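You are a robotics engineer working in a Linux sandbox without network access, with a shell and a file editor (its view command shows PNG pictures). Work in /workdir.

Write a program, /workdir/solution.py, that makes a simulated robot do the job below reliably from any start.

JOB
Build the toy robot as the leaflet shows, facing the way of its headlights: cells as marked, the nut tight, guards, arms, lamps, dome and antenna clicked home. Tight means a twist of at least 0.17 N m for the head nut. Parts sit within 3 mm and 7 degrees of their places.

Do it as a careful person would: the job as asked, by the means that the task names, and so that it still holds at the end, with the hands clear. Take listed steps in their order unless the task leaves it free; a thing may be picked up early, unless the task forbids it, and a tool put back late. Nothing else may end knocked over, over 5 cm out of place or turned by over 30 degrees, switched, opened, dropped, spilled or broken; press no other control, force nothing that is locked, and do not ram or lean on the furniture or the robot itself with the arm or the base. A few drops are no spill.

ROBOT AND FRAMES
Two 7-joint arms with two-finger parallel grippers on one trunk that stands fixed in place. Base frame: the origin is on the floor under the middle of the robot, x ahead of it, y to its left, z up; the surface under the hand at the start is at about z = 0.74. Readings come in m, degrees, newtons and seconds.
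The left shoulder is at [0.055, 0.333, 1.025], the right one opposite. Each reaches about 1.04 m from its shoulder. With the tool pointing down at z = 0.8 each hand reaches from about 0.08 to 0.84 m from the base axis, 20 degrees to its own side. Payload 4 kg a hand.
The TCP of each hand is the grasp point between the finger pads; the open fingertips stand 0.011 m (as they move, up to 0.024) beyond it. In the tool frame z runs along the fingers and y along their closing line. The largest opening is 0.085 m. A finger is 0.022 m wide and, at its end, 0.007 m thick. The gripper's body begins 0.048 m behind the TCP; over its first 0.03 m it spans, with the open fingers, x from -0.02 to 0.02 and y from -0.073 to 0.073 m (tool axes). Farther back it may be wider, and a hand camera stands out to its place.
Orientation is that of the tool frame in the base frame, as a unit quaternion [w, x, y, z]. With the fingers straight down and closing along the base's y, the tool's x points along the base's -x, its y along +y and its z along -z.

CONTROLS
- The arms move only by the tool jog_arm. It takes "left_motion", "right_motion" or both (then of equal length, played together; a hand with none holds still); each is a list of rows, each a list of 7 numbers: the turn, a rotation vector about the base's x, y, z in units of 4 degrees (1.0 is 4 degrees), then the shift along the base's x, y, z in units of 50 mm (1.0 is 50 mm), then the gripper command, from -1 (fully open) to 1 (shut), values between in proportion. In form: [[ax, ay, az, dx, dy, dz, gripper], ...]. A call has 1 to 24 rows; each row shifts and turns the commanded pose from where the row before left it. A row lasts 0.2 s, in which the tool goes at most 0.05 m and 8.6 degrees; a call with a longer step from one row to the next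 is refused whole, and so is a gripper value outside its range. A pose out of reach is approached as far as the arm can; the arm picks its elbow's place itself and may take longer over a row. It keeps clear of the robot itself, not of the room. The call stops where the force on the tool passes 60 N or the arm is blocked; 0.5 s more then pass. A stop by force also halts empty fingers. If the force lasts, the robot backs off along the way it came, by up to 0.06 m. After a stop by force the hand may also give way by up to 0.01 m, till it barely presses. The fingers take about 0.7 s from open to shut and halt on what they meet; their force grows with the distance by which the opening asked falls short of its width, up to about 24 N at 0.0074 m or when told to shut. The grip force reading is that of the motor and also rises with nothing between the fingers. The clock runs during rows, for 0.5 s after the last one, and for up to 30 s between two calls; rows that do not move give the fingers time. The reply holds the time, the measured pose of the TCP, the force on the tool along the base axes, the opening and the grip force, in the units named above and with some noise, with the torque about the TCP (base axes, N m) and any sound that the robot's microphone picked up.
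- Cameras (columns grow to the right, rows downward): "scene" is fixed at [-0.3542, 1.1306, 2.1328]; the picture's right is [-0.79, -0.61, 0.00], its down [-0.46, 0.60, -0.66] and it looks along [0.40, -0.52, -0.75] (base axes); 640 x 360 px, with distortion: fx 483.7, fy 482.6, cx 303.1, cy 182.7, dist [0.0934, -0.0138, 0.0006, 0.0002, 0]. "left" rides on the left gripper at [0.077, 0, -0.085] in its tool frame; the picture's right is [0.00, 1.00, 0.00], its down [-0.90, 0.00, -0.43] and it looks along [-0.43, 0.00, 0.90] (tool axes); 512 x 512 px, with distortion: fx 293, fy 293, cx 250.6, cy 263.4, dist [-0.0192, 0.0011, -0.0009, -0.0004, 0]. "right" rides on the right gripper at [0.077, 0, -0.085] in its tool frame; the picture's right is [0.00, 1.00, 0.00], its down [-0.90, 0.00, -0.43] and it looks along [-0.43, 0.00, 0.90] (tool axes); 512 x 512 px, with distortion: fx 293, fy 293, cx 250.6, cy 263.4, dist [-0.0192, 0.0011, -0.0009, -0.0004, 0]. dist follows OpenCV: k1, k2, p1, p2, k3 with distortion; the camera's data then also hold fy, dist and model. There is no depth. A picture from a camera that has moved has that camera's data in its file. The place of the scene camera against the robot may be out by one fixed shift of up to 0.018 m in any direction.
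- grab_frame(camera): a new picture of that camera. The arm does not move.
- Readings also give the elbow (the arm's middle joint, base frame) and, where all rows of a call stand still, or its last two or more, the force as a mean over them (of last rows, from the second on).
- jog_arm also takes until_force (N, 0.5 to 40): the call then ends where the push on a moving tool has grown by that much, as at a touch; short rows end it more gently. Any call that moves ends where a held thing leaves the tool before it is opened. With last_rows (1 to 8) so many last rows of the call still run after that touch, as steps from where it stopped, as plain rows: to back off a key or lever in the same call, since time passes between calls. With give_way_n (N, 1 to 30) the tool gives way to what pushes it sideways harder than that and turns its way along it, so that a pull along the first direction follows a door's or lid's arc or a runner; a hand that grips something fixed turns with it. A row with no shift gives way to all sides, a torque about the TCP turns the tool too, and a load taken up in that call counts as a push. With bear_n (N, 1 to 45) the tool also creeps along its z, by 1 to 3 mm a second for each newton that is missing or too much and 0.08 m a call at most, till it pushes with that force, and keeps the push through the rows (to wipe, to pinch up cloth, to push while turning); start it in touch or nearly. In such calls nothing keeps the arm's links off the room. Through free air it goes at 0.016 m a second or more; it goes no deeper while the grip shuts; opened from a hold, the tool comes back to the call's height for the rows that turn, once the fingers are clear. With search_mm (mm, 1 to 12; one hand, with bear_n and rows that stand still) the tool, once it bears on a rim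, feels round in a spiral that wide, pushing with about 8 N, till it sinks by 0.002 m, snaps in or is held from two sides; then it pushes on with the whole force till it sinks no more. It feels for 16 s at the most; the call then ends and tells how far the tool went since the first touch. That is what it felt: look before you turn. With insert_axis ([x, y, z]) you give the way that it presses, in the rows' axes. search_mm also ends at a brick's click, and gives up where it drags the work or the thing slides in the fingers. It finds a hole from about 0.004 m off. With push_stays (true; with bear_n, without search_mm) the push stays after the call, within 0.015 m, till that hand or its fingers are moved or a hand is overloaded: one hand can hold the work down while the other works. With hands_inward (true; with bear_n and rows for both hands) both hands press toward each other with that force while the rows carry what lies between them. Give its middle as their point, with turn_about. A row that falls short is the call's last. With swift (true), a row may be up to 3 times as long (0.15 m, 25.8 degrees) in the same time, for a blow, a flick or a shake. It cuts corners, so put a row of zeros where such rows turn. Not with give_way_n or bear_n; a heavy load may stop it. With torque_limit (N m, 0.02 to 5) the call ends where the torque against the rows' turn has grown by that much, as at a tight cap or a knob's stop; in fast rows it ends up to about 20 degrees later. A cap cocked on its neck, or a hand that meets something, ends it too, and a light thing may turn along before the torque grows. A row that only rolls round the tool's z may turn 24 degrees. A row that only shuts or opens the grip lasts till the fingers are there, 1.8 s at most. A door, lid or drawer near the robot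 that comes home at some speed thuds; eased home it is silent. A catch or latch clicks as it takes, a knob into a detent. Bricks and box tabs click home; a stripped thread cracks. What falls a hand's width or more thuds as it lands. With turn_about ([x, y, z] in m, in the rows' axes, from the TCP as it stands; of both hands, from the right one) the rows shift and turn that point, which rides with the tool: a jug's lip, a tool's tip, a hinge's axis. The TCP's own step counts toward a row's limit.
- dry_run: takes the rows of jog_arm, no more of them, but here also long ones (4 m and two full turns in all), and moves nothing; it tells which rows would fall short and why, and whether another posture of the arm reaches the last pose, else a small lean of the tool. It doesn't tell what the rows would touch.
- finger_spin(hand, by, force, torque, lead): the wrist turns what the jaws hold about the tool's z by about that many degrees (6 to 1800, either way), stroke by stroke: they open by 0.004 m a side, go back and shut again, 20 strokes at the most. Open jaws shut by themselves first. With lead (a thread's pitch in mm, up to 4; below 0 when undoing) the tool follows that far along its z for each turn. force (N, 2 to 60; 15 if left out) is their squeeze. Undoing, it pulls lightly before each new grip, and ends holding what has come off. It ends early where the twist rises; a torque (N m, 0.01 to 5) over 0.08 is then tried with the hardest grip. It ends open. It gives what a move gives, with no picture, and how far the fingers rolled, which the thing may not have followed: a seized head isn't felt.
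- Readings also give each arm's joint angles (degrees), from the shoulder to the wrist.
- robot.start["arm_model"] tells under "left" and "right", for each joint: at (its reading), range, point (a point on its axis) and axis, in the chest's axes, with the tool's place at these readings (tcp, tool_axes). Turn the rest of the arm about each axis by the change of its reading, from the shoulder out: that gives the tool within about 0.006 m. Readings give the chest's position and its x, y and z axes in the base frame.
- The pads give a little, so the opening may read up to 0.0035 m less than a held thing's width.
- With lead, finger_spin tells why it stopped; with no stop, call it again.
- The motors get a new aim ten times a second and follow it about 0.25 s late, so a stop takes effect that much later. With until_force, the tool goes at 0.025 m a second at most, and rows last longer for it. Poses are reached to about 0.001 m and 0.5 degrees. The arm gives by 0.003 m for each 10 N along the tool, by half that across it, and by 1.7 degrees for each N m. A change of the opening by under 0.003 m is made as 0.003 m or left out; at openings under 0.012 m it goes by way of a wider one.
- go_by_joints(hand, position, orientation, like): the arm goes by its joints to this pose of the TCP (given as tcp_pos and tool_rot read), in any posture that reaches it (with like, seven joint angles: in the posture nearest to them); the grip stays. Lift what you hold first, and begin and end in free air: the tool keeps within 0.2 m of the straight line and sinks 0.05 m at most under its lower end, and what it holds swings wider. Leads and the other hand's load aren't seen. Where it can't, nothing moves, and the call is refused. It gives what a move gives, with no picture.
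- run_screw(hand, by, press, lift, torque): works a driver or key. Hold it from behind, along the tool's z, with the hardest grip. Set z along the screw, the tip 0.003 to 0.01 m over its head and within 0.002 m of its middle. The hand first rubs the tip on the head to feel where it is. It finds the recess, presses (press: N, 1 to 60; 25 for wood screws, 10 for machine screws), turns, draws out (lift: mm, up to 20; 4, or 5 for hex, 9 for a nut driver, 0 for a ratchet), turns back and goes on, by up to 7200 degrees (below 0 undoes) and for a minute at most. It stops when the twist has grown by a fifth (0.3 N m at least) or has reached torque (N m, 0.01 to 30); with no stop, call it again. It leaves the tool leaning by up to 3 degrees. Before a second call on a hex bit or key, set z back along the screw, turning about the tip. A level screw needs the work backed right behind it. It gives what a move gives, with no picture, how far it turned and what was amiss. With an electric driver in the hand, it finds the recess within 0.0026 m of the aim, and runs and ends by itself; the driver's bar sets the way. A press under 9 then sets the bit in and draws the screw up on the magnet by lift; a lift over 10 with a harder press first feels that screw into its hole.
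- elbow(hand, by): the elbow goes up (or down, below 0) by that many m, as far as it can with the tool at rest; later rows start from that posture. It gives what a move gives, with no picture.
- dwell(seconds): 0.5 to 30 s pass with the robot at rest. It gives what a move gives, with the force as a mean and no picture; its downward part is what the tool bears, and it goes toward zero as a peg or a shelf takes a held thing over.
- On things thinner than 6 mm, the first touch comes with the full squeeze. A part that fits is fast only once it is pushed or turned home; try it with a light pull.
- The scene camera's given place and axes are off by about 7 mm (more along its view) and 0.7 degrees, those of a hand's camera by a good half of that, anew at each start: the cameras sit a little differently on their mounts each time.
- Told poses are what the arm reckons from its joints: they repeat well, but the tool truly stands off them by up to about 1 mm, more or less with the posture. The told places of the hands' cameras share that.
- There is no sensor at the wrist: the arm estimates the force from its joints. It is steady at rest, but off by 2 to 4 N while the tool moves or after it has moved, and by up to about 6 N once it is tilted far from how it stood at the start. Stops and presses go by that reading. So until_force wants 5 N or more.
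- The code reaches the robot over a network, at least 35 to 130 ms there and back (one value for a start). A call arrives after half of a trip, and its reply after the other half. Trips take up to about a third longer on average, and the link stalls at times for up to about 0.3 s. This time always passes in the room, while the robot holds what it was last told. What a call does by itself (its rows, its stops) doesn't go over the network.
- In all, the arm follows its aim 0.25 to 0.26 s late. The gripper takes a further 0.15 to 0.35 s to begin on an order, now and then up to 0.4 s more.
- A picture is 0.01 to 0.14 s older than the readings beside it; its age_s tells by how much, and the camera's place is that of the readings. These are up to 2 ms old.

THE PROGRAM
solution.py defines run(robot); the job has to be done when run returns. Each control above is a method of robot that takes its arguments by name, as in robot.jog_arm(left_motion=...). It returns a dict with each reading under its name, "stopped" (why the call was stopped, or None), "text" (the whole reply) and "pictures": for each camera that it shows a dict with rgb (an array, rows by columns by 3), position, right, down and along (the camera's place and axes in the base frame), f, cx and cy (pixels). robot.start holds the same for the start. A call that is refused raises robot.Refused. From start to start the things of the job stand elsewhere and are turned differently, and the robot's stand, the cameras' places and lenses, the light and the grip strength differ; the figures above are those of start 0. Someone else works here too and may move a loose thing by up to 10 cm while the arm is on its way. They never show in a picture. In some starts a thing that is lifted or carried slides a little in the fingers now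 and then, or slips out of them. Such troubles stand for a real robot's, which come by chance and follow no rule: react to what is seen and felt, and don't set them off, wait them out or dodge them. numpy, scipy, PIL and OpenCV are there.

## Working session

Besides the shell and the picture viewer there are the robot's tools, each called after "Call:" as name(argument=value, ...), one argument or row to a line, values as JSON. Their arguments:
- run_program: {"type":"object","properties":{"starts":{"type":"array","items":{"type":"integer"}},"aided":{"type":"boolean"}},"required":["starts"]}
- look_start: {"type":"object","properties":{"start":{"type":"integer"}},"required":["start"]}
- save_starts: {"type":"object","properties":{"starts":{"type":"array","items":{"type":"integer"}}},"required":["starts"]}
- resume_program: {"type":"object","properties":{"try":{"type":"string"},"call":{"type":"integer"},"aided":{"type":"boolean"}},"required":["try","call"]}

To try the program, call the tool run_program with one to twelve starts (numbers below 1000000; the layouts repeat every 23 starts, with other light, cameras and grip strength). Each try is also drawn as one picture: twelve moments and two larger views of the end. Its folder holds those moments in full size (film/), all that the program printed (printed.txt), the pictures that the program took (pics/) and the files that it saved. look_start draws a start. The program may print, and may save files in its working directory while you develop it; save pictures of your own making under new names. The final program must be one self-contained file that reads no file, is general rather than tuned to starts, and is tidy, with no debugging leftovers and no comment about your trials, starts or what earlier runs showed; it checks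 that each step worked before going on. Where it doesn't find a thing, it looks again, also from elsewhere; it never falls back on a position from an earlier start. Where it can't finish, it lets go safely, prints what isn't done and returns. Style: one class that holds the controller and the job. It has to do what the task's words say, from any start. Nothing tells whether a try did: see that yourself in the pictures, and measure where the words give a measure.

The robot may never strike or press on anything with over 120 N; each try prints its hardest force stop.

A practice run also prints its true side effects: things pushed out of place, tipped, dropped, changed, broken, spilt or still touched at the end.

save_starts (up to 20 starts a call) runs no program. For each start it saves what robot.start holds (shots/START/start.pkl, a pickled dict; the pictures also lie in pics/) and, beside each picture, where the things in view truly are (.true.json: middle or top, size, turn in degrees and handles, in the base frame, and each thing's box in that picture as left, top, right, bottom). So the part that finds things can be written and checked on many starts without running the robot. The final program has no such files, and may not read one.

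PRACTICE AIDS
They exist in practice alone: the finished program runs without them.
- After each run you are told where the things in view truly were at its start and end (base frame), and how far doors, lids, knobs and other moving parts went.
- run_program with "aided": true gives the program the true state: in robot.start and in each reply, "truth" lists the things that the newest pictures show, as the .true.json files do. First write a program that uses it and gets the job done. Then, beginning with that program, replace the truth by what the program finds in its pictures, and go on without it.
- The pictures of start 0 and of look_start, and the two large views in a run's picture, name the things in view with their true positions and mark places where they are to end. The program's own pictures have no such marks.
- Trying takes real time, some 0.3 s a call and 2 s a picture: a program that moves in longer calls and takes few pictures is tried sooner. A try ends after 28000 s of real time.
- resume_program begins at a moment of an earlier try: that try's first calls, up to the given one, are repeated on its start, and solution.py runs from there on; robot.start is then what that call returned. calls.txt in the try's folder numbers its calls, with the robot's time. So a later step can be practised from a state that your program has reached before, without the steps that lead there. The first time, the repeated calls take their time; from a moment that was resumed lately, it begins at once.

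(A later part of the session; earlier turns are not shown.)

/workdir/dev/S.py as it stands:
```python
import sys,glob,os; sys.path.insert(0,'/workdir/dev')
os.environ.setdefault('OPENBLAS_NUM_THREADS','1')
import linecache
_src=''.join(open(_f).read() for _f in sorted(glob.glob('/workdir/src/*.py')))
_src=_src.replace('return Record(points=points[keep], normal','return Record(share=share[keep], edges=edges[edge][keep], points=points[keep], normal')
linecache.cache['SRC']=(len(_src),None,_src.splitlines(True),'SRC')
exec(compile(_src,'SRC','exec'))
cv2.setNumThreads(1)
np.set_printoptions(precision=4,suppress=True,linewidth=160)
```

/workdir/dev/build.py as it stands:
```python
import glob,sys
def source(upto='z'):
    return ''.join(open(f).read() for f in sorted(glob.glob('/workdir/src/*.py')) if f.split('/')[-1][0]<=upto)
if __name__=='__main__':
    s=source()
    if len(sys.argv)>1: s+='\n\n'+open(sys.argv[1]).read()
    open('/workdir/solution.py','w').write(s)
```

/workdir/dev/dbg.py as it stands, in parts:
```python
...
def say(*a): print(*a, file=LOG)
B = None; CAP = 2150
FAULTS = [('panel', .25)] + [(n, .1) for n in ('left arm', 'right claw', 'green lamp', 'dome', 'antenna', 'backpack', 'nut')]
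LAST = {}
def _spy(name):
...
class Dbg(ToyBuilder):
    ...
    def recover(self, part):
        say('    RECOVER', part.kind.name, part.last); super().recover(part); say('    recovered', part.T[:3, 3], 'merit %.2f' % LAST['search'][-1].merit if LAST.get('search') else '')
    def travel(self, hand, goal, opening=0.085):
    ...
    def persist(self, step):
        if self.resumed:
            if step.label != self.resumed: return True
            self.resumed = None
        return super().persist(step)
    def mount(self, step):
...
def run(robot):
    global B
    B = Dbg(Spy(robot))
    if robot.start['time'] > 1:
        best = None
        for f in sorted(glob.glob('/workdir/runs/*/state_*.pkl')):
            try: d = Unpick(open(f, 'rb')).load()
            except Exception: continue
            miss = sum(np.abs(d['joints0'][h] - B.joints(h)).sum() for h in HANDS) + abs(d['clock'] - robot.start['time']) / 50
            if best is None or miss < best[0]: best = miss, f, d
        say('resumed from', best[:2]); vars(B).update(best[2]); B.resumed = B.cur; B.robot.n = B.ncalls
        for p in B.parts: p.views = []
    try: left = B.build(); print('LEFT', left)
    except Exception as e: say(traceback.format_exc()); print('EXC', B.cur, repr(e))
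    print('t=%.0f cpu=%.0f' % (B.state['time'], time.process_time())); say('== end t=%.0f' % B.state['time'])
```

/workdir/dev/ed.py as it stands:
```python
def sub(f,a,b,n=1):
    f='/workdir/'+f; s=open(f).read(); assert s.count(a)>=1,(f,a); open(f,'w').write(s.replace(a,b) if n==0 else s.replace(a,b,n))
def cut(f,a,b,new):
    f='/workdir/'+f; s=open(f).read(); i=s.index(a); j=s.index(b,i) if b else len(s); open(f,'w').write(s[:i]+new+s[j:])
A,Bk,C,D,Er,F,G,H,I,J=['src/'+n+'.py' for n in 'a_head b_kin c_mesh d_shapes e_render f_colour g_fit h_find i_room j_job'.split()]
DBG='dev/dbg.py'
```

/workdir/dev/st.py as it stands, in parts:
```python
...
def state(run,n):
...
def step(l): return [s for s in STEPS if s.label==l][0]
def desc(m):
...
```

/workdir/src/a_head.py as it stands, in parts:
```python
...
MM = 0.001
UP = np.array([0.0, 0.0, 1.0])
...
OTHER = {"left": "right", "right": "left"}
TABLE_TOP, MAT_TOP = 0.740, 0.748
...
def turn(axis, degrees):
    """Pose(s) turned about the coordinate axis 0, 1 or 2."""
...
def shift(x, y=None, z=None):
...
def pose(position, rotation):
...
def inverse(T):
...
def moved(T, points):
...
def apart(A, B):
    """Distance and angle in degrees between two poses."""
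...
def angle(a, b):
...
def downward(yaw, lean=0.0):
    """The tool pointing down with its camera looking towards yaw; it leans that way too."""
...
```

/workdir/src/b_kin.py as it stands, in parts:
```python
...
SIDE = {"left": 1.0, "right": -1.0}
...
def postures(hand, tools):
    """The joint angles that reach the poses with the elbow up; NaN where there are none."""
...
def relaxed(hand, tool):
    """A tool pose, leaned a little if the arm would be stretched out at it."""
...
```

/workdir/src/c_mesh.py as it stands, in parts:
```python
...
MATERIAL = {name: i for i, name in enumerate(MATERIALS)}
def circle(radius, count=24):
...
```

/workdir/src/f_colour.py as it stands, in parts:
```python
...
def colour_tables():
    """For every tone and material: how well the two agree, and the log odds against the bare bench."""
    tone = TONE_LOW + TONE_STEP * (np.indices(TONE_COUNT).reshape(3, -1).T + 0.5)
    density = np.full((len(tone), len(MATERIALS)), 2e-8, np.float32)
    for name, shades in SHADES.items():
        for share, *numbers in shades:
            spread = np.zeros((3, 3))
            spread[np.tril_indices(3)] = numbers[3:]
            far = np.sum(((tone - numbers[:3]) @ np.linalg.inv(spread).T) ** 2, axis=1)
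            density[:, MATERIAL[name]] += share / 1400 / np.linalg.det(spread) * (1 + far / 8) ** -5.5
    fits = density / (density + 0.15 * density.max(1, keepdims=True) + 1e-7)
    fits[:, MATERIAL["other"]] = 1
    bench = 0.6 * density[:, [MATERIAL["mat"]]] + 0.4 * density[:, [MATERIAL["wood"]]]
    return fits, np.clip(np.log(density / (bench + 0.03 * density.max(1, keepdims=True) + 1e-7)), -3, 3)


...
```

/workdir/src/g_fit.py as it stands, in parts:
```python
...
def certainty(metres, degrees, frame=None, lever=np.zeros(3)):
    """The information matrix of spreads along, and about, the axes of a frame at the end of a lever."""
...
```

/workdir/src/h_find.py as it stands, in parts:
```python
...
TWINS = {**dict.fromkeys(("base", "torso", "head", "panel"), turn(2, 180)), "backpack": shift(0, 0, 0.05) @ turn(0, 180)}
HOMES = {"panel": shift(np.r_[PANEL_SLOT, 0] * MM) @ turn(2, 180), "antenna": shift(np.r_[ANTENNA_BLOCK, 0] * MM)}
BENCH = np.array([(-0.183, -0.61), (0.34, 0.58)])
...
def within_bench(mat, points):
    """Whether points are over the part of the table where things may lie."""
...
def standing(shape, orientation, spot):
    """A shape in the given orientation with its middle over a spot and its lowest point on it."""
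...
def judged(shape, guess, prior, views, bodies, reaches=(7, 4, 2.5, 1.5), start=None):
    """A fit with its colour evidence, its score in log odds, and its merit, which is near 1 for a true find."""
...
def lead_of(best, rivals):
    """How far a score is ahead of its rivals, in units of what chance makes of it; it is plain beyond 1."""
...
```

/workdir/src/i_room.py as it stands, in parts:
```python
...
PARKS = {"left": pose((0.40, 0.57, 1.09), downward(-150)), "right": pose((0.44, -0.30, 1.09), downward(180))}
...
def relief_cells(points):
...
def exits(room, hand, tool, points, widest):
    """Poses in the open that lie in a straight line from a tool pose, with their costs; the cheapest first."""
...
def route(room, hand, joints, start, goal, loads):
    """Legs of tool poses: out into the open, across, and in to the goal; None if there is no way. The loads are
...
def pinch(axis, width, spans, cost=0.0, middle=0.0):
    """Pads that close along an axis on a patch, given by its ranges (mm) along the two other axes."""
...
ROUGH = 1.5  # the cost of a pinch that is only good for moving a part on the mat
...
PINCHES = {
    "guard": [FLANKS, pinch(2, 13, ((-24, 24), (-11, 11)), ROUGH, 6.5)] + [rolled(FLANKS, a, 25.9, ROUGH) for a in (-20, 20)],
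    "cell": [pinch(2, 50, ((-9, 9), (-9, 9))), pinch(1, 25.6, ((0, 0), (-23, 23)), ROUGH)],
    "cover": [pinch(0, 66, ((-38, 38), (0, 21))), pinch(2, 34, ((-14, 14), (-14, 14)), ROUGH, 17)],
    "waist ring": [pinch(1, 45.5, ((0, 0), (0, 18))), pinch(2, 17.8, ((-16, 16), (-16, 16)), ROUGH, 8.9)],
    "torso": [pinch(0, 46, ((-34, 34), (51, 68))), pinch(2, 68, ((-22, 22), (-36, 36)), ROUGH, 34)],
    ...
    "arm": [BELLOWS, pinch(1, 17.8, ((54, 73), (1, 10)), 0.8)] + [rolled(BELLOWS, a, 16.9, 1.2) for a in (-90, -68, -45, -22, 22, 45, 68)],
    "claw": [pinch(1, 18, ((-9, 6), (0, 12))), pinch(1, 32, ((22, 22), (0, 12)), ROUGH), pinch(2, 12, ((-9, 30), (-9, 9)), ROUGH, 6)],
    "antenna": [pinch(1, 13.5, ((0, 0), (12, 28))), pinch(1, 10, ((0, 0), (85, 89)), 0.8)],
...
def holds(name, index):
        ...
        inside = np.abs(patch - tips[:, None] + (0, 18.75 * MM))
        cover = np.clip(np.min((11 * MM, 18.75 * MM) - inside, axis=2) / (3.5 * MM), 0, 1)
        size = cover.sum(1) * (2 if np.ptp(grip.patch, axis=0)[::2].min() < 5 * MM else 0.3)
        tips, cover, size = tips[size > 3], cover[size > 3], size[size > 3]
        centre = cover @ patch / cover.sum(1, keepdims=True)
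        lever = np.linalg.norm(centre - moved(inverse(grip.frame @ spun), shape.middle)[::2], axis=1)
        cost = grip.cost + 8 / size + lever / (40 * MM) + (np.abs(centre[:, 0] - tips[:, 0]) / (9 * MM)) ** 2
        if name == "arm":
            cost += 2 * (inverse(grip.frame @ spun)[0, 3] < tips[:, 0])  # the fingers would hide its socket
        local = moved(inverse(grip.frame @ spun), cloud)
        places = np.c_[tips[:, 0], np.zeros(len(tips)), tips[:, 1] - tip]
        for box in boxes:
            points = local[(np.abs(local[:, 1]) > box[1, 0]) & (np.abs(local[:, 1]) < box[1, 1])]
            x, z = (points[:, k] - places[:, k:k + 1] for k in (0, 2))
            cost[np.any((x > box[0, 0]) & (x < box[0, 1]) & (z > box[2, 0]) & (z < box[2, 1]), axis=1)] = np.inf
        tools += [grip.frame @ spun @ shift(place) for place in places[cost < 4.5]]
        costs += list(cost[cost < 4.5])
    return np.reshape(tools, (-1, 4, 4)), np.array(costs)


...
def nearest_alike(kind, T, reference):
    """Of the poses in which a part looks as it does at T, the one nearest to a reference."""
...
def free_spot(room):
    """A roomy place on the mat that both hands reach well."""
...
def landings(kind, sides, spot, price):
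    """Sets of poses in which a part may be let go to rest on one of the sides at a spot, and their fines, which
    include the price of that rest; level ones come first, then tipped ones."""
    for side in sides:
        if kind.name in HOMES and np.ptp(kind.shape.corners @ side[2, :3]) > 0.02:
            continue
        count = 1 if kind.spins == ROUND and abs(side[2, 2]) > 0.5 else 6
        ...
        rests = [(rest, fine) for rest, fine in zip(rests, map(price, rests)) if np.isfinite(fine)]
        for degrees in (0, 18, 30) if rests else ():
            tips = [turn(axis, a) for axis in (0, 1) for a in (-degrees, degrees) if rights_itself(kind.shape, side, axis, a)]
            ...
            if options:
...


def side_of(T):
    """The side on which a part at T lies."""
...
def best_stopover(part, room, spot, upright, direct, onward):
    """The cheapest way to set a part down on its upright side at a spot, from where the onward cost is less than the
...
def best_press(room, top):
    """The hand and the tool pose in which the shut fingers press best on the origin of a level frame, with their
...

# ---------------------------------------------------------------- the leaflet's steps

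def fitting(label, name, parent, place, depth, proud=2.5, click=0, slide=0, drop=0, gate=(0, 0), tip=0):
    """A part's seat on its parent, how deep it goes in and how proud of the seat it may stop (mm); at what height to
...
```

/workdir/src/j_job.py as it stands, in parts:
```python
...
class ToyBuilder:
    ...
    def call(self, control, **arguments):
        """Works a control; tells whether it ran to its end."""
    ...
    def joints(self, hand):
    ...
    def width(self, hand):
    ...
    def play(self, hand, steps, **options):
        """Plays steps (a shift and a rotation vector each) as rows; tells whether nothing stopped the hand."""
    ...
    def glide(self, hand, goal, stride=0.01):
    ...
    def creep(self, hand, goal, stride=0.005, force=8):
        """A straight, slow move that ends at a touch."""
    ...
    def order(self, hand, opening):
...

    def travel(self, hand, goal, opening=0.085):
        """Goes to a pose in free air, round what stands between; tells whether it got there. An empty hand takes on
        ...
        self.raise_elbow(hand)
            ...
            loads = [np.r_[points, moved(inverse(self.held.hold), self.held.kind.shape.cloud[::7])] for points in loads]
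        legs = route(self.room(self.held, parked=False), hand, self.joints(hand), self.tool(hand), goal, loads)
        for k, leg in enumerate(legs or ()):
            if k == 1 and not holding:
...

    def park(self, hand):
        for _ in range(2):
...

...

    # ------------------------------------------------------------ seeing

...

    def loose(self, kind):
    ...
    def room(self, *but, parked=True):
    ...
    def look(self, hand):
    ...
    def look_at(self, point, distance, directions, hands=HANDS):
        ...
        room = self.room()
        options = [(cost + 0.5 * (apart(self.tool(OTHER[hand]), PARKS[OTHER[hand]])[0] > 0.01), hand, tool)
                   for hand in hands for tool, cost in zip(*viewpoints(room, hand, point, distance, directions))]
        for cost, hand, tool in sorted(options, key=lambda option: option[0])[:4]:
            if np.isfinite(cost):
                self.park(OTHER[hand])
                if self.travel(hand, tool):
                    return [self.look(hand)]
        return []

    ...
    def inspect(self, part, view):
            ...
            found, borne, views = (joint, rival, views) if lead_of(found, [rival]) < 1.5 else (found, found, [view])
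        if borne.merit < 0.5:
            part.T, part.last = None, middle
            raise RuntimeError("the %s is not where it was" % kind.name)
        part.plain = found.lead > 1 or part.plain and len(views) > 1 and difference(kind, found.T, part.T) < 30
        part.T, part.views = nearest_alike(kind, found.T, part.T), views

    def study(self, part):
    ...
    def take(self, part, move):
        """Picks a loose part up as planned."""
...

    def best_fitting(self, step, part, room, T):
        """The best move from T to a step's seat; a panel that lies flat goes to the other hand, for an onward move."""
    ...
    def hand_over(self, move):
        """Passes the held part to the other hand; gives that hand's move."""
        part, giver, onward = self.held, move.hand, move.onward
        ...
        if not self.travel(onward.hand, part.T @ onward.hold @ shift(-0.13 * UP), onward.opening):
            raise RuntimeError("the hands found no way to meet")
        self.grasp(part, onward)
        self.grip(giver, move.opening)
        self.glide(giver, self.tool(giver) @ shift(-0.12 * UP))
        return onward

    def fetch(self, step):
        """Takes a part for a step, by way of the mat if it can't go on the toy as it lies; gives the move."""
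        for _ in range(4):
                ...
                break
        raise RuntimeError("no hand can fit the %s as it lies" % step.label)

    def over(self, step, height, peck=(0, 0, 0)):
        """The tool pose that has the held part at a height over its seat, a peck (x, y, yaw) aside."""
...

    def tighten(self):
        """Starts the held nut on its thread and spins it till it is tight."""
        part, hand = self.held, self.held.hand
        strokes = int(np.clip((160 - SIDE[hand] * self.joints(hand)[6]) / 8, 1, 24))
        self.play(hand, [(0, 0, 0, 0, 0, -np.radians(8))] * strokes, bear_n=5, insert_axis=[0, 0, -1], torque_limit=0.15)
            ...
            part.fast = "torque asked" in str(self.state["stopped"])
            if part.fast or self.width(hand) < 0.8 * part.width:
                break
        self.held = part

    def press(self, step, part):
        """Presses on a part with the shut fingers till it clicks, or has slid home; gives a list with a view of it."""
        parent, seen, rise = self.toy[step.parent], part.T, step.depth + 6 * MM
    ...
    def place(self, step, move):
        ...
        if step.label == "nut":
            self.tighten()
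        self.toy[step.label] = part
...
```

```bash
cd /workdir/dev; python lg.py 013_start132 guard | cut -c1-170 | head -40; python lg.py 013_start122 guard | cut -c1-170 | head -24;  python lg.py 013_start130 claw dome lamp| cut -c1-170 | head -70
```

```text
##### 013_start132
== left guard  #39 t=62 cpu=24 mb=210
 take guard right cost 2.0 lean 9/9 open 34 at [0.62 -0.37 0.75] up 0->0 tip [19. 0. 5.]
 lowered to 1.4  F [-1.3 -0.2 3.5]
 #74 t=130 {bear_n: 24} F=[-8.3 -6.3 23.9] z=815.9 w=22.6 | heard: snap
 v13 CHECK left guard home=True fast=True [-0.2 0.1 0.3 | 0.3 -0.0 0.3] m=1.15 lead 25.0 ev 6789
== right guard  #78 t=136 cpu=27 mb=223
 take guard right cost 5.7 lean 9/20 open 37 at [0.62 -0.19 0.75] up 29->0 tip [-0. 0. 7.]
 !! (the fingers missed the guard) take, grasp
== right guard  #91 t=162 cpu=34 mb=200
 take guard right cost 5.7 lean 9/20 open 37 at [0.62 -0.19 0.75] up 29->0 tip [-0. 0. 7.]
 v15 inspect [3.4 -0.7 -0.8 | 0.4 -4.1 0.2] m=1.13 lead 4.4 plain 
 !! (the fingers missed the guard) take, grasp
== right guard  #106 t=190 cpu=38 mb=203
 take guard right cost 3.9 lean 30/18 open 28 at [0.63 -0.19 0.75] up 25->0 tip [13. 0. 9.]
 v16 inspect [4.4 8.1 -16.2 | 5.9 -25.0 -4.0] m=1.02 lead 0.6 UNSURE 
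 !! (the guard lies otherwise than planned) take, take
== right guard  #114 t=204 cpu=39 mb=230
 study guard
 v17 inspect [5.9 -7.7 11.3 | -7.3 -0.1 2.2] m=1.16 lead 4.2 9.3 plain 
 take guard right cost 5.5 lean 1/0 open 34 at [0.64 -0.19 0.74] up 1->0 tip [-0. 0. 10.]
 SET DOWN guard [0.4 -0.06 0.75]
 take guard right cost 2.0 lean 9/9 open 34 at [0.4 -0.06 0.75] up 0->0 tip [19. 0. 5.]
 lowered to 1.5  F [-0.5 1.7 4.1]
 #180 t=306 {bear_n: 24} F=[-5.8 -4. 23.4] z=816.5 w=22.6 | heard: snap
 v24 CHECK right guard home=True fast=True [0.2 -0.2 0.4 | 0.1 -0.0 -0.3] m=1.14 lead 24.4 ev 6432
##### 013_start122
== left guard  #48 t=73 cpu=26 mb=209
 take guard right cost 2.3 lean 9/9 open 34 at [0.4 -0.35 0.75] up 1->0 tip [19. 0. 5.]
 v9 inspect [-0.2 2.0 -0.1 | -0.3 -0.2 0.0] m=1.14 lead 1.7 2.9 plain 
 v11 held [-0.3 0.1 -0.5 | -0.1 4.3 -0.1] m=1.06 n=122
 lowered to 1.3  F [-1.7 1.1 4.1]
 #86 t=154 {bear_n: 24} F=[-8.2 -5.1 23.7] z=813.1 w=22.9 | heard: snap
 v13 CHECK left guard home=True fast=True [-0.3 0.2 0.5 | 0.4 0.1 -0.4] m=1.15 lead 23.6 ev 5993
== right guard  #90 t=158 cpu=29 mb=223
 take guard right cost 4.9 lean 1/0 open 34 at [0.69 -0.01 0.74] up 1->0 tip [-0. 0. 10.]
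 !! (the fingers missed the guard) take, grasp
== right guard  #106 t=192 cpu=35 mb=200
 take guard right cost 5.6 lean 1/0 open 34 at [0.69 -0.01 0.74] up 1->0 tip [-0. 0. 10.]
 v15 inspect [49.6 39.6 -0.0 | 0.5 0.5 1.8] m=1.11 lead 8.0 plain 
 !! (the guard lies otherwise than planned) take, take
== right guard  #114 t=206 cpu=38 mb=203
 take guard left cost 2.0 lean 8/9 open 34 at [0.74 0.03 0.74] up 1->0 tip [19. 0. 5.]
 lowered to 0.8  F [-1. -1.2 3.3]
 #146 t=254 {bear_n: 24} F=[-8. 3.6 23.6] z=816.6 w=22.9 | heard: snap
 v19 CHECK right guard home=True fast=True [-0.1 -0.3 -0.3 | -0.4 0.4 0.2] m=1.13 lead 22.4 ev 5459
##### 013_start130
faults ['dome']
survey t=67 cpu=23 base [0.48 0.02] -176 missing [] unsure [panel]
== left claw  #629 t=1169 cpu=86 mb=277
 take claw right cost 2.4 lean 9/9 open 29 at [0.38 -0.2 0.75] up 0->0 tip [-4. 0. 4.]
 !! (the fingers missed the claw) take, grasp
== left claw  #645 t=1196 cpu=89 mb=281
 take claw right cost 2.6 lean 9/9 open 29 at [0.38 -0.2 0.75] up 0->0 tip [-4. -0. 4.]
 v80 inspect False m=-0.16 lead -8.3 plain 
 !! (the claw is not where it was) inspect, inspect
== left claw  #653 t=1208 cpu=89 mb=284
 RECOVER claw [0.37 -0.19 0.75]
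 recovered [0.4 -0.28 0.75] merit 1.06
 take claw right cost 2.9 lean 9/9 open 29 at [0.49 -0.21 0.75] up 1->0 tip [-4. 0. 4.]
 v84 toy [-0.1 1.9 0.6 | 0.3 0.2 0.0] m=0.94 parent [-0.1 0.1 -0.0 | -0.1 -0.1 -0.1] m=0.91
 lowered to 2.1  F [1.3 -0.8 8.1]
 v86 CHECK left claw home=True fast=False [-0.6 -0.3 1.8 | 0.3 0.1 0.6] m=0.96 lead 5.5 ev 1601
== right claw  #694 t=1265 cpu=93 mb=291
 take claw right cost 3.3 lean 9/9 open 29 at [0.4 -0.28 0.75] up 1->1 tip [-1. 0. 5.]
 lowered to 0.4  F [2.4 1.5 3. ]
 v90 CHECK right claw home=True fast=False [-0.2 -0.2 0.4 | -0.1 0.3 0.9] m=0.96 lead 5.2 ev 1649
== green lamp  #726 t=1308 cpu=97 mb=291
 take green lamp right cost 4.3 lean 8/81 open 25 at [0.46 -0.08 0.76] up 89->0 tip [-3. 0. 14.]
 v92 held [0.1 0.0 -3.3 | -0.0 -4.1 -0.3] m=0.86 n=115
 !! (the green lamp has shifted too far in the fingers) insert, align
== green lamp  #746 t=1349 cpu=101 mb=295
 SET DOWN green lamp [0.49 0.21 0.75]
 v94 inspect [-3.0 -0.7 -0.0 | 0.4 -2.6 -0.0] m=1.13 lead 3.8 plain 
 take green lamp left cost 2.1 lean 3/0 open 25 at [0.49 0.21 0.75] up 3->0 tip [-4. 0. 3.]
 v95 inspect [-2.0 0.6 0.0 | -0.1 0.6 -0.0] m=1.16 lead 3.2 6.2 plain 
 lowered to 2.6  F [-0.3 -1.7 6.7]
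 #796 t=1430 {bear_n: 24} F=[-4.5 1. 24.3] z=970.4 w=14.8 | heard: snap
 v98 CHECK green lamp home=False fast=True [0.7 1.8 4.9 | 2.3 -1.2 -0.0] m=0.97 lead 0.2 ev 423
 v99 CHECK green lamp home=True fast=True [0.1 -0.2 1.7 | 2.8 -0.9 -0.0] m=1.02 lead 3.0 ev 720
== red lamp  #805 t=1445 cpu=106 mb=305
 take red lamp right cost 7.1 lean 35/54 open 25 at [0.32 0.01 0.75] up 89->0 tip [0. 0. 4.]
 SET DOWN red lamp [0.5 0.21 0.76]
 v101 held [0.4 0.0 -3.9 | -0.0 2.2 0.1] m=1.02 n=74
 v102 inspect [1.8 -0.1 0.2 | 0.3 -5.0 -0.0] m=1.16 lead 3.4 plain 
 take red lamp right cost 2.1 lean 5/0 open 25 at [0.5 0.21 0.75] up 5->0 tip [-4. 0. 3.]
 v104 held [0.2 -0.0 0.4 | -0.0 -3.5 0.1] m=0.84 n=105
 lowered to 1.7  F [-0.7 -1.3 8.5]
 #865 t=1536 {bear_n: 24} F=[-5.5 -5. 23.8] z=970.9 w=14.8 | heard: snap
 v106 CHECK red lamp home=True fast=True [0.2 -1.3 4.2 | -2.4 -0.2 0.0] m=1.09 lead 0.4 ev 607
== dome  #869 t=1541 cpu=112 mb=292
 take dome left cost 0.9 lean 1/0 open 53 at [0.44 -0.14 0.75] up 1->0 tip [0. 0. 9.]
 INJECTED DROP z=982
 #890 t=1577 {} F=[-1.1 -1.2 1.5] z=981.9 w=52.8 | heard: thud
 !! (the dome slipped out of the fingers) <genexpr>, call
== dome  #892 t=1580 cpu=115 mb=309
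 RECOVER dome [0.38 -0.13 0.95]
 recovered [0.31 -0.07 0.77] merit 1.10
 take dome right cost 3.8 lean 46/45 open 53 at [0.31 -0.07 0.77] up 169->90 tip [-8. 0. 18.]
 SET DOWN dome [0.48 0.22 0.77]
 v112 inspect [53.4 -34.8 0.1 | -4.7 2.3 -171.7] m=0.77 lead 6.1 plain 
 take dome right cost 1.9 lean 60/27 open 53 at [0.54 0.18 0.77] up 87->0 tip [2. 0. 10.]
 v113 inspect [-9.5 3.3 12.6 | -64.4 -56.1 -39.7] m=1.02 lead 3.9 6.6 plain 
 !! (the dome lies otherwise than planned) take, take
== dome  #940 t=1670 cpu=130 mb=278
 take dome left cost 3.7 lean 65/18 open 53 at [0.53 0.18 0.78] up 169->90 tip [6. 0. 15.]
 SET DOWN dome [0.4 -0.16 0.77]
 v116 inspect [50.8 -7.3 -0.0 | -4.7 -0.7 -103.4] m=0.91 lead 1.5 plain 
 take dome right cost 2.2 lean 20/72 open 53 at [0.45 -0.16 0.77] up 86->0 tip [9. 0. 18.]
 v117 inspect [-6.5 -14.7 12.8 | 114.6 38.4 99.7] m=1.02 lead 3.9 6.5 plain 
 !! (the dome lies otherwise than planned) take, take
== dome  #982 t=1752 cpu=144 mb=277
 take dome left cost 3.7 lean 58/27 open 53 at [0.45 -0.18 0.78] up 169->90 tip [7. 0. 16.]
 SET DOWN dome [0.5 0.22 0.77]
 v119 held [0.1 -0.2 0.7 | -0.3 3.4 -1.1] m=0.92 n=190
 v120 inspect [6.3 -61.1 -0.2 | 0.0 0.9 176.8] m=0.86 lead 2.1 plain 
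```

```bash
cd /workdir/dev; python lg.py 013_start130 dome | cut -c1-170 | tail -n +25; grep -h "take dome" ../runs/01[0-3]_start*/log.txt | grep -v "up [0-9]->" | cut -c1-120;  grep -h "slipped" ../runs/01[0-3]_start*/log.txt | sed 's/.*the \(.*\) slipped.*/\1/' | sort | uniq -c; grep -c "INJECTED" ../runs/01[0-3]_start*/log.txt | grep -v ":0"
```

```text
== dome  #982 t=1752 cpu=144 mb=277
 take dome left cost 3.7 lean 58/27 open 53 at [0.45 -0.18 0.78] up 169->90 tip [7. 0. 16.]
 SET DOWN dome [0.5 0.22 0.77]
 v119 held [0.1 -0.2 0.7 | -0.3 3.4 -1.1] m=0.92 n=190
 v120 inspect [6.3 -61.1 -0.2 | 0.0 0.9 176.8] m=0.86 lead 2.1 plain 
 take dome left cost 2.2 lean 19/72 open 53 at [0.5 0.16 0.77] up 91->0 tip [9. 0. 18.]
 v121 inspect [4.1 16.8 12.8 | -56.4 -68.4 89.4] m=1.05 lead 4.2 7.3 plain 
 !! (the dome lies otherwise than planned) take, take
== dome  #1022 t=1830 cpu=156 mb=277
 take dome right cost 3.6 lean 62/18 open 53 at [0.51 0.18 0.78] up 168->90 tip [6. 0. 12.]
 SET DOWN dome [0.43 -0.17 0.77]
 v124 inspect [-56.2 32.9 -0.1 | -0.9 0.5 -173.7] m=0.74 lead 0.3 UNSURE 
 study dome
 v125 inspect [11.8 -3.6 13.0 | 34.3 71.7 -3.1] m=1.00 lead 0.6 2.7 plain 
 take dome right cost 3.6 lean 35/45 open 53 at [0.39 -0.14 0.78] up 170->90 tip [-9. 0. 19.]
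 SET DOWN dome [0.48 0.22 0.77]
 #1070 t=1928 {} row 13 (right hand): the held thing left the tool; the commanded pose is now the measured one F=[3.7 -0.9 -0.5] z=894.6 w=30.4 | heard: thud
 !! (the dome slipped out of the fingers) call, call
== dome  #1071 t=1930 cpu=178 mb=278
 RECOVER dome [0.48 0.22 0.89]
 recovered [0.52 0.2 0.78] merit 1.05
 take dome right cost 3.7 lean 63/18 open 53 at [0.52 0.2 0.78] up 169->90 tip [6. 0. 15.]
 SET DOWN dome [0.43 -0.17 0.77]
 take dome left cost 2.2 lean 18/72 open 53 at [0.43 -0.17 0.77] up 90->0 tip [6. 0. 19.]
 lowered to 1.3  F [0.7 -1.5 5.2]
 #1145 t=2062 {bear_n: 24} F=[-0.4 -0.5 23.7] z=984.1 w=41.6 | heard: snap
 v135 CHECK dome home=True fast=True [-0.2 -0.0 0.3 | 0.9 0.0 0.0] m=1.14 lead 11.7 ev 6372
  take dome right cost 1.1 lean 7/9 open 53 at [ 0.38 -0.3   0.74]
  take dome right cost 0.9 lean 1/1 open 53 at [ 0.51 -0.38  0.75]
  take dome left cost 1.0 lean 8/9 open 53 at [ 0.28 -0.14  0.75] up 17->0 tip [0. 0. 9.]
  take dome right cost 3.8 lean 46/45 open 53 at [ 0.31 -0.07  0.77] up 169->90 tip [-8.  0. 18.]
  take dome right cost 1.9 lean 60/27 open 53 at [0.54 0.18 0.77] up 87->0 tip [ 2.  0. 10.]
  take dome left cost 3.7 lean 65/18 open 53 at [0.53 0.18 0.78] up 169->90 tip [ 6.  0. 15.]
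  take dome right cost 2.2 lean 20/72 open 53 at [ 0.45 -0.16  0.77] up 86->0 tip [ 9.  0. 18.]
  take dome left cost 3.7 lean 58/27 open 53 at [ 0.45 -0.18  0.78] up 169->90 tip [ 7.  0. 16.]
  take dome left cost 2.2 lean 19/72 open 53 at [0.5  0.16 0.77] up 91->0 tip [ 9.  0. 18.]
  take dome right cost 3.6 lean 62/18 open 53 at [0.51 0.18 0.78] up 168->90 tip [ 6.  0. 12.]
  take dome right cost 3.6 lean 35/45 open 53 at [ 0.39 -0.14  0.78] up 170->90 tip [-9.  0. 19.]
  take dome right cost 3.7 lean 63/18 open 53 at [0.52 0.2  0.78] up 169->90 tip [ 6.  0. 15.]
  take dome left cost 2.2 lean 18/72 open 53 at [ 0.43 -0.17  0.77] up 90->0 tip [ 6.  0. 19.]
      3 antenna
      4 backpack
      2 cell
      2 claw
      1 cover
      3 dome
      2 guard
      1 nut
      3 panel
      1 torso
      2 waist ring
../runs/012_start100/log.txt:1
../runs/012_start105/log.txt:1
../runs/012_start112/log.txt:1
../runs/012_start95/log.txt:1
../runs/012_start98/log.txt:1
../runs/013_start119/log.txt:1
../runs/013_start120/log.txt:2
../runs/013_start122/log.txt:1
../runs/013_start125/log.txt:1
../runs/013_start130/log.txt:1
```

```bash
cd /workdir/dev; cat > e11.py <<'E'
from ed import *
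# colours
sub(F,'''    fits[:, MATERIAL["other"]] = 1
''','''    fits[:, MATERIAL["other"]] = 1
    fits[:, MATERIAL["cream"]] = fits[:, [MATERIAL["cream"], MATERIAL["mat"]]].max(1)  # in shadow it looks like the mat
''')
sub(J,'''        if borne.merit < 0.5:
''','''        if borne.merit < (0.5 if borne.score > 0 else 0.7):
''')
# panel
sub(I,'''  # the fingers would hide its socket
''','''  # the fingers would hide its socket
        if name == "panel":
            cost += spun[0, 0] < -0.3  # the camera would see only its back
''')
sub(H,'''HOMES = {''','''PANEL_TURNS = shift(27.15 * MM * UP) @ turn(0, np.arange(0, 360, 90)) @ shift(-27.15 * MM * UP)
HOMES = {''')
sub(J,'''        part.T, part.views = nearest_alike(kind, found.T, part.T), views
''','''        if kind.name == "panel" and found.T[2, 0] < -0.7:  # its back doesn't show which edge is its top
            found.T, part.plain = min(found.T @ PANEL_TURNS, key=lambda T: apart(T, part.T)[1]), found.merit > 0.9
        part.T, part.views = nearest_alike(kind, found.T, part.T), views
''')
sub(J,'''            raise RuntimeError("the hands found no way to meet")
''','''            raise RuntimeError("the hands found no way to meet")
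        view = self.look(onward.hand)
        fits = [judged(part.kind.shape, T, certainty(0.002, 2), [view], []) for T in part.T @ PANEL_TURNS]
        best = np.argmax([found.score for found in fits])
        if lead_of(fits[best], fits[:1]) > 2:
            part.hold = inverse(PANEL_TURNS[best]) @ part.hold
            raise RuntimeError("the panel is held by the wrong end")
''')
sub(J,'''"""Passes the held part to the other hand; gives that hand's move."""''','''"""Passes the panel to the other hand, which first reads from its face which edge is its top; gives that hand's move."""''')
# claw, dome
sub(I,'''pinch(2, 12, ((-9, 30), (-9, 9)), ROUGH, 6)],''','''pinch(2, 12, ((-9, 30), (-9, 9)), ROUGH, 6),
             pinch(0, 45.3, ((-2, 2), (0, 12)), ROUGH, 13.65)],''')
sub(I,'for degrees in (0, 18, 30) if rests','for degrees in (0, 18, 30, 42) if rests')
# nut
sub(J,'''    def tighten(self):
        """Starts the held nut on its thread and spins it till it is tight."""
        part, hand = self.held, self.held.hand
''','''    def tighten(self, step):
        """Starts the held nut on its thread and spins it till it is tight, with the finger tips kept off the head."""
        part, hand, lowest = self.held, self.held.hand, self.over(step, 3.5 * MM)[2, 3]
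''')
sub(J,'''            if part.fast or self.width(hand) < 0.8 * part.width:
                break
''','''            if part.fast or self.width(hand) < 0.8 * part.width:
                break
            if self.tool(hand)[2, 3] < lowest:
                self.order(hand, self.width(hand))
                self.glide(hand, shift((lowest - self.tool(hand)[2, 3]) * UP) @ self.tool(hand))
''')
sub(J,'self.tighten()','self.tighten(step)')
# untangle
sub(J,'''    def travel(self, hand, goal''','''    def untangle(self, hand, room, loads):
        """Takes a hand out into the open and up, and from there its arm into the usual posture, by its joints."""
        for _, tool in exits(room, hand, self.tool(hand), *loads[:2])[:1]:
            self.glide(hand, tool, 0.014)
        self.glide(hand, shift(max(1.09 - self.tool(hand)[2, 3], 0) * UP) @ self.tool(hand), 0.02)
        if self.tool(hand)[2, 3] > 1.0:
            goal = pose((0.42, 0.07 + 0.22 * SIDE[hand], 1.15), downward(180))
            with contextlib.suppress(self.robot.Refused):
                self.call("go_by_joints", hand=hand, position=goal[:3, 3].tolist(), like=postures(hand, goal)[0].tolist(),
                          orientation=np.roll(Rotation.from_matrix(goal[:3, :3]).as_quat(), 1).tolist())

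    def travel(self, hand, goal''')
sub(J,'''        legs = route(self.room(self.held, parked=False), hand, self.joints(hand), self.tool(hand), goal, loads)
''','''        room, astray = self.room(self.held, parked=False), np.abs(self.joints(hand) - postures(hand, self.tool(hand))).max()
        plan = lambda: route(room, hand, self.joints(hand), self.tool(hand), goal, loads)
        legs = None if astray > 120 else plan()
        if not legs and astray > 25:
            self.untangle(hand, room, loads)
            legs = plan()
''')
cut(J,'    def park(self','    # ------------------------------------------------------------ seeing','''    def parked(self, hand):
        return apart(self.tool(hand), PARKS[hand])[0] < 0.01

    def park(self, hand):
        return any(self.parked(hand) or self.travel(hand, PARKS[hand]) for _ in range(3))

    def reach(self, hand, goal, opening=0.085):
        """Parks the other hand and takes this one to a pose from which it sets to work."""
        if not (self.park(OTHER[hand]) and self.travel(hand, relaxed(hand, goal), opening)):
            self.barred.append((hand, goal[:2, 3]))
            raise RuntimeError("the %s hand found no way" % hand)

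''')
sub(J,'(cost + 0.5 * (apart(self.tool(OTHER[hand]), PARKS[OTHER[hand]])[0] > 0.01), hand, tool)','(cost + 0.5 * (not self.parked(OTHER[hand])), hand, tool)')
sub(J,'''            if np.isfinite(cost):
                self.park(OTHER[hand])
                if self.travel(hand, tool):
                    return [self.look(hand)]
''','''            if np.isfinite(cost) and self.park(OTHER[hand]) and self.travel(hand, tool):
                return [self.look(hand)]
''')
# drag
sub(I,'''

# ---------------------------------------------------------------- the leaflet's steps''','''

def way_out(room, mat, points):
    """The short level shift that takes the points of a hemmed-in part best away from what stands round it."""
    ways = [way for way in np.c_[circle(14 * MM, 12), np.zeros(12)] if within_bench(mat, points.mean(0) + 1.6 * way)]
    rises = lambda way: [heights.take(relief_cells(points + way)) - points[:, 2].min() - 6.5 * MM for heights in room.layers]
    return min(ways, key=lambda way: np.clip(rises(way), 0, 0.01).sum())


# ---------------------------------------------------------------- the leaflet's steps''')
sub(J,'''    def best_fitting(self''','''    def drag(self, part):
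        """Draws a part that the fingers can't get round a little way into the open, under their shut tips."""
        points = moved(part.T, part.kind.shape.cloud)
        top = points[np.argmax(points[:, 2] - 0.1 * np.linalg.norm((points - points.mean(0))[:, :2], axis=1))]
        plan, way = best_press(self.room(), shift(top)), way_out(self.room(part), self.mat, points)
        if np.isfinite(plan.cost):
            self.reach(plan.hand, shift(0.03 * UP) @ plan.tool, 0.0)
            self.creep(plan.hand, shift(-4 * MM * UP) @ plan.tool, 0.003)
            self.play(plan.hand, [np.r_[way / 7, 0, 0, 0]] * 7, bear_n=7, insert_axis=[0, 0, -1])
            self.glide(plan.hand, shift(0.04 * UP) @ self.tool(plan.hand), 0.006)
            part.T, part.last = None, top + way

    def best_fitting(self''')
sub(J,'''            else:
                break
        raise RuntimeError("no hand can fit''','''            else:
                self.drag(part)
                break
        raise RuntimeError("no hand can fit''')
E
python e11.py; cat > r5.py <<'E'
from st import *
import sys
for run,n,l in (('013_start116',708,'right claw'),('013_start120',1130,'right claw'),('013_start130',940,'dome'),('013_start130',982,'dome'),('013_start130',1022,'dome'),('013_start116',310,'panel'),('013_start130',325,'panel'),('013_start125',324,'panel'),('013_start120',375,'panel')):
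    B=state(run,n); st=step(l); part=B.loose(st.kind)[0]
    if part.T is None: part.T=standing(part.kind.shape,turn(2,60)@turn(1,90),np.array([.31,.09,MAT_TOP]))
    part.shunned=[]; B.barred=[]; room=B.room(part); t=time.time()
    d=B.best_fitting(st,part,room,part.T)
    print(run,l,desc(d),(d.hold[0,0].round(2),) if np.isfinite(d.cost) else '', (desc(d.onward),d.onward.hold[0,0].round(2)) if hasattr(d,'onward') else '')
    if d.cost>6.5:
        m=best_stopover(part,room,free_spot(B.room()),side_of(st.seat),d.cost,lambda T:B.best_fitting(st,part,room,T).cost); print('  stop',desc(m),np.isfinite(m.cost) and angle(m.goal[:3,2],UP),time.time()-t)
        points=moved(part.T,part.kind.shape.cloud); top = points[np.argmax(points[:, 2] - 0.1 * np.linalg.norm((points - points.mean(0))[:, :2], axis=1))]
        p=best_press(B.room(),shift(top)); print('  drag',top,p.cost,p.hand,angle(p.tool[:3,2],-UP),way_out(room,B.mat,points))
E
./py r5.py
```

```text
013_start116 right claw inf  
  stop 4.4l 7/8 w45 0.0 4.025184631347656
  drag [ 0.3171 -0.2532  0.7524] 0.46249999999999997 left 14.999999999999996 [-0.0143  0.      0.    ]
013_start120 right claw inf  
  stop 4.6l 9/17 w45 0.0 2.440999746322632
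  drag [ 0.2459 -0.1677  0.7656] 0.0 left 0.0 [-0.0143  0.      0.    ]
013_start130 dome inf  
  stop 5.1l 71/57 w42 42.0 3.148418426513672
  drag [0.5147 0.2016 0.7854] 0.0 left 0.0 [0.0143 0.     0.    ]
013_start130 dome inf  
  stop 6.9l 55/74 w42 42.0 3.077693223953247
  drag [ 0.4398 -0.1594  0.7856] 0.0 right 0.0 [0.0143 0.     0.    ]
013_start130 dome inf  
  stop 5.7r 69/57 w42 42.0 3.044685125350952
  drag [0.487  0.1734 0.7858] 0.0 left 0.0 [0.0143 0.     0.    ]
013_start116 panel 2.2r 0/0 w52 (np.float64(1.0),) 
013_start130 panel 2.2r 0/0 w52 (np.float64(1.0),) 
013_start125 panel 2.5r 17/17 w52 (np.float64(0.95),) 
013_start120 panel 3.4r 0/50 w52 (np.float64(-0.0),) ('2.7l 50/0 w52', np.float64(1.0))
```

```bash
cd /workdir/dev; grep "^==" ../runs/013_start132/log.txt | sed -n 9,20p | cut -c1-60; python - <<'E'
from ed import *
sub(DBG,"CAP = 2150","CAP = 2700")
sub(DBG,'''            self.resumed = None
        return super().persist(step)
''','''            self.resumed = None; super().persist(step); raise TimeoutError('test done')
        return super().persist(step)
    def untangle(self, hand, room, loads):
        say('    UNTANGLE', hand, self.joints(hand), self.tool(hand)[:3, 3]); super().untangle(hand, room, loads); say('    untangled', self.joints(hand), self.tool(hand)[:3, 3])
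    def drag(self, part):
        say('    DRAG', part.kind.name, part.T[:3, 3]); super().drag(part)
    def recover_wrong(self, part):
        self.recover_wrong = None; part.T = part.T @ PANEL_TURNS[WRONG]; say('    TURNED ON PURPOSE')
''')
sub(DBG,'''super().recover(part); say(''','''super().recover(part); WRONG and self.recover_wrong and self.recover_wrong(part); say(''')
sub(DBG,"LAST = {}","LAST = {}; WRONG = 0")
sub(DBG,"    global B\n","    global B, WRONG\n")
sub(DBG,"        for p in B.parts: p.views = []\n","""        for p in B.parts: p.views = []
        B.faults, B.armed = [], 0
        if B.cur == 'right claw': del PINCHES['claw'][3]
        if B.cur == 'panel': WRONG = 2
""")
E
python build.py dbg.py; python lint.py
```

```text
== cover  #269 t=444 cpu=55 mb=244
== waist ring  #305 t=504 cpu=60 mb=249
== torso  #337 t=555 cpu=62 mb=253
== backpack  #371 t=608 cpu=67 mb=257
== backpack  #390 t=643 cpu=70 mb=261
== backpack  #452 t=753 cpu=89 mb=291
== backpack  #473 t=789 cpu=98 mb=291
== backpack  #485 t=812 cpu=101 mb=291
== backpack  #498 t=837 cpu=103 mb=291
== backpack  #510 t=860 cpu=106 mb=291
== panel  #551 t=921 cpu=113 mb=291
== panel  #557 t=934 cpu=115 mb=291
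unused local axis in relaxed
unused local elbow in skeleton
unused local wrist in skeleton
unused local count in turned
unused local radius in cap
unused local bottom in cap
unused local height in cap
unused local T in placed
unused local piece in lambda
unused local name in genexpr
unused local k in lambda
unused local k in lambda
unused local T in lambda
unused local k in lambda
unused local T in lambda
unused local k in lambda
unused local k in lambda
unused local T in lambda
unused local T in lambda
unused local k in lambda
unused local T in lambda
unused local section in claw_pieces
unused local shape in fit
unused local bodies in fit
unused local reach in fit
unused local bodies in calibrate
unused local pivot in identify
unused local joints in room_round
unused local spacing in box_points
unused local direction in exits
unused local leg in route
unused local spot in landings
unused local degrees in landings
unused local tips in landings
unused local mat in way_out
unused local way in lambda
unused local parent in seats
unused local distance in back_off
unused local but in bodies
unused local kind in loose
unused local parked in room
unused local point in look_at
unused local distance in look_at
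unused local directions in look_at
unused local room in look_at
unused local axis in study
unused local turns in study
unused local rest in lambda
unused local view in hand_over
unused globals ['kind_of', 'rolled', 'run']
classes ['ToyBuilder']
unused method __init__
fields never read ['box', 'step']
self attrs never set []
longest line 145 lines 2342
```

Call:
resume_program(
  try="013_start120",
  call=347,
  aided=true,
)

```text
start 120: the program ran to its end; ended at 667 s after 69 calls; force stops 0; side effects: none; picture: runs/015_start120/film.png
truly, at the start (base frame, m): robot drive base middle [0.418, 0.04, 0.857], turned -90.0 degrees; round cell middle [0.526, 0.36, 0.759], turned -179.0 degrees; round cell middle [0.45, 0.332, 0.761], turned -155.0 degrees; battery cover middle [0.359, 0.469, 0.765], turned -149.0 degrees; waist ring middle [0.242, 0.46, 0.757], turned -136.0 degrees; robot torso middle [0.424, 0.238, 0.782], turned 24.0 degrees; chest panel middle [0.273, 0.2, 0.775], turned -90.0 degrees; robot backpack middle [0.343, -0.239, 0.773], turned 160.0 degrees; neck ring middle [0.538, -0.015, 0.746], turned 35.0 degrees; robot head middle [0.463, 0.487, 0.767], turned -95.0 degrees; robot claw middle [0.233, -0.161, 0.752], turned 11.0 degrees; robot claw middle [0.24, -0.242, 0.754], turned 108.0 degrees; track guard middle [0.331, -0.083, 0.754], turned 122.0 degrees; track guard middle [0.377, -0.35, 0.754], turned -172.0 degrees; head nut middle [0.222, 0.311, 0.749], turned -82.0 degrees; robot arm middle [0.531, -0.154, 0.755], turned -3.0 degrees
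truly, at the end (base frame, m): robot drive base middle [0.418, 0.041, 0.857], turned -90.0 degrees; battery cover middle [0.418, 0.041, 0.805], turned -90.0 degrees; robot torso middle [0.418, 0.041, 0.874], turned -90.0 degrees; chest panel middle [0.393, 0.04, 0.879], turned -90.0 degrees; robot backpack middle [0.456, 0.041, 0.877], turned -90.0 degrees; neck ring middle [0.538, -0.015, 0.746], turned 35.0 degrees; robot head middle [0.463, 0.487, 0.767], turned -95.0 degrees; robot claw middle [0.233, -0.161, 0.752], turned 12.0 degrees; robot claw middle [0.24, -0.241, 0.754], turned 108.0 degrees; track guard middle [0.418, -0.016, 0.795], turned -90.0 degrees; track guard middle [0.418, 0.098, 0.795], turned -90.0 degrees; head nut middle [0.222, 0.311, 0.749], turned -82.0 degrees; robot arm middle [0.531, -0.154, 0.755], turned -2.0 degrees; red ear lamp middle [0.29, -0.256, 0.755], turned 27.0 degrees; robot arm middle [0.493, -0.288, 0.759], turned -84.0 degrees; green ear lamp middle [0.269, 0.255, 0.755], turned 74.0 degrees
EXC panel TimeoutError('test done')
t=666 cpu=11
```

Call:
resume_program(
  try="013_start132",
  call=452,
  aided=true,
)

```text
start 132: the program ran to its end; ended at 834 s after 48 calls; force stops 0; side effects: none; picture: runs/016_start132/film.png
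truly, at the start (base frame, m): robot drive base middle [0.566, 0.045, 0.857], turned -131.0 degrees; round cell middle [0.468, 0.485, 0.758], turned -91.0 degrees; round cell middle [0.357, 0.458, 0.761], turned 171.0 degrees; battery cover middle [0.463, 0.39, 0.765], turned -90.0 degrees; waist ring middle [0.427, 0.279, 0.757], turned 81.0 degrees; robot torso middle [0.553, 0.23, 0.782], turned -90.0 degrees; chest panel middle [0.373, 0.2, 0.775], turned -90.0 degrees; robot backpack middle [0.506, -0.094, 0.773], turned -13.0 degrees; neck ring middle [0.426, 0.159, 0.754], turned -33.0 degrees; robot head middle [0.563, 0.36, 0.77], turned 123.0 degrees; robot claw middle [0.342, -0.282, 0.754], turned 115.0 degrees; robot claw middle [0.372, -0.396, 0.752], turned -131.0 degrees; track guard middle [0.625, -0.187, 0.752], turned 179.0 degrees; track guard middle [0.616, -0.374, 0.754], turned 12.0 degrees; head nut middle [0.347, 0.142, 0.757], turned -66.0 degrees; robot arm middle [0.374, -0.178, 0.759], turned -170.0 degrees
truly, at the end (base frame, m): robot drive base middle [0.566, 0.045, 0.857], turned -130.0 degrees; battery cover middle [0.566, 0.045, 0.805], turned 50.0 degrees; waist ring middle [0.567, 0.046, 0.831], turned 52.0 degrees; robot torso middle [0.566, 0.045, 0.874], turned -131.0 degrees; chest panel middle [0.373, 0.2, 0.775], turned -90.0 degrees; robot backpack middle [0.595, 0.021, 0.877], turned -131.0 degrees; neck ring middle [0.426, 0.159, 0.754], turned -33.0 degrees; robot head middle [0.563, 0.36, 0.77], turned 123.0 degrees; robot claw middle [0.342, -0.282, 0.754], turned 115.0 degrees; robot claw middle [0.372, -0.397, 0.752], turned -131.0 degrees; track guard middle [0.603, 0.089, 0.795], turned 49.0 degrees; track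 guard middle [0.529, 0.002, 0.795], turned 50.0 degrees; head nut middle [0.347, 0.142, 0.757], turned -65.0 degrees; robot arm middle [0.374, -0.178, 0.759], turned -170.0 degrees; red ear lamp middle [0.482, 0.272, 0.755], turned -36.0 degrees; robot arm middle [0.478, -0.407, 0.751], turned -92.0 degrees
EXC backpack TimeoutError('test done')
t=834 cpu=7
```

Call:
resume_program(
  try="013_start116",
  call=708,
  aided=true,
)

```text
start 116: the program ran to its end; ended at 1424 s after 62 calls; force stops 0; side effects: none; picture: runs/017_start116/film.png
truly, at the start (base frame, m): robot drive base middle [0.518, 0.04, 0.857], turned -90.0 degrees; round cell middle [0.366, 0.453, 0.761], turned -173.0 degrees; round cell middle [0.34, 0.282, 0.761], turned 167.0 degrees; battery cover middle [0.466, 0.37, 0.765], turned 47.0 degrees; waist ring middle [0.439, 0.461, 0.757], turned 0.0 degrees; robot torso middle [0.58, 0.204, 0.782], turned 89.0 degrees; chest panel middle [0.373, 0.2, 0.775], turned -90.0 degrees; robot backpack middle [0.564, -0.141, 0.773], turned -14.0 degrees; neck ring middle [0.464, 0.266, 0.754], turned -48.0 degrees; robot head middle [0.584, 0.462, 0.77], turned 64.0 degrees; robot claw middle [0.397, -0.043, 0.754], turned -150.0 degrees; robot claw middle [0.319, -0.253, 0.746], turned -180.0 degrees; track guard middle [0.538, -0.09, 0.754], turned -90.0 degrees; track guard middle [0.468, -0.386, 0.754], turned -175.0 degrees; head nut middle [0.349, 0.117, 0.757], turned -11.0 degrees; robot arm middle [0.633, -0.237, 0.751], turned 1.0 degrees
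truly, at the end (base frame, m): robot drive base middle [0.519, 0.039, 0.857], turned -92.0 degrees; battery cover middle [0.518, 0.04, 0.805], turned 88.0 degrees; waist ring middle [0.519, 0.04, 0.831], turned 13.0 degrees; robot torso middle [0.519, 0.04, 0.874], turned -92.0 degrees; chest panel middle [0.493, 0.041, 0.879], turned -92.0 degrees; robot backpack middle [0.557, 0.039, 0.877], turned -92.0 degrees; robot head middle [0.519, 0.039, 0.942], turned -97.0 degrees; robot claw middle [0.439, -0.009, 0.9], turned -92.0 degrees; robot claw middle [0.443, 0.095, 0.9], turned -92.0 degrees; track guard middle [0.521, 0.096, 0.795], turned 88.0 degrees; track guard middle [0.516, -0.018, 0.795], turned -92.0 degrees; head nut middle [0.519, 0.039, 0.967], turned 93.0 degrees; robot arm middle [0.491, 0.093, 0.896], turned -92.0 degrees; red ear lamp middle [0.63, 0.038, 0.747], turned -44.0 degrees; robot arm middle [0.486, -0.011, 0.896], turned -92.0 degrees; green ear lamp middle [0.345, -0.052, 0.755], turned 169.0 degrees
right claw: no hand can fit the right claw as it lies
EXC right claw TimeoutError('test done')
t=1424 cpu=58
```

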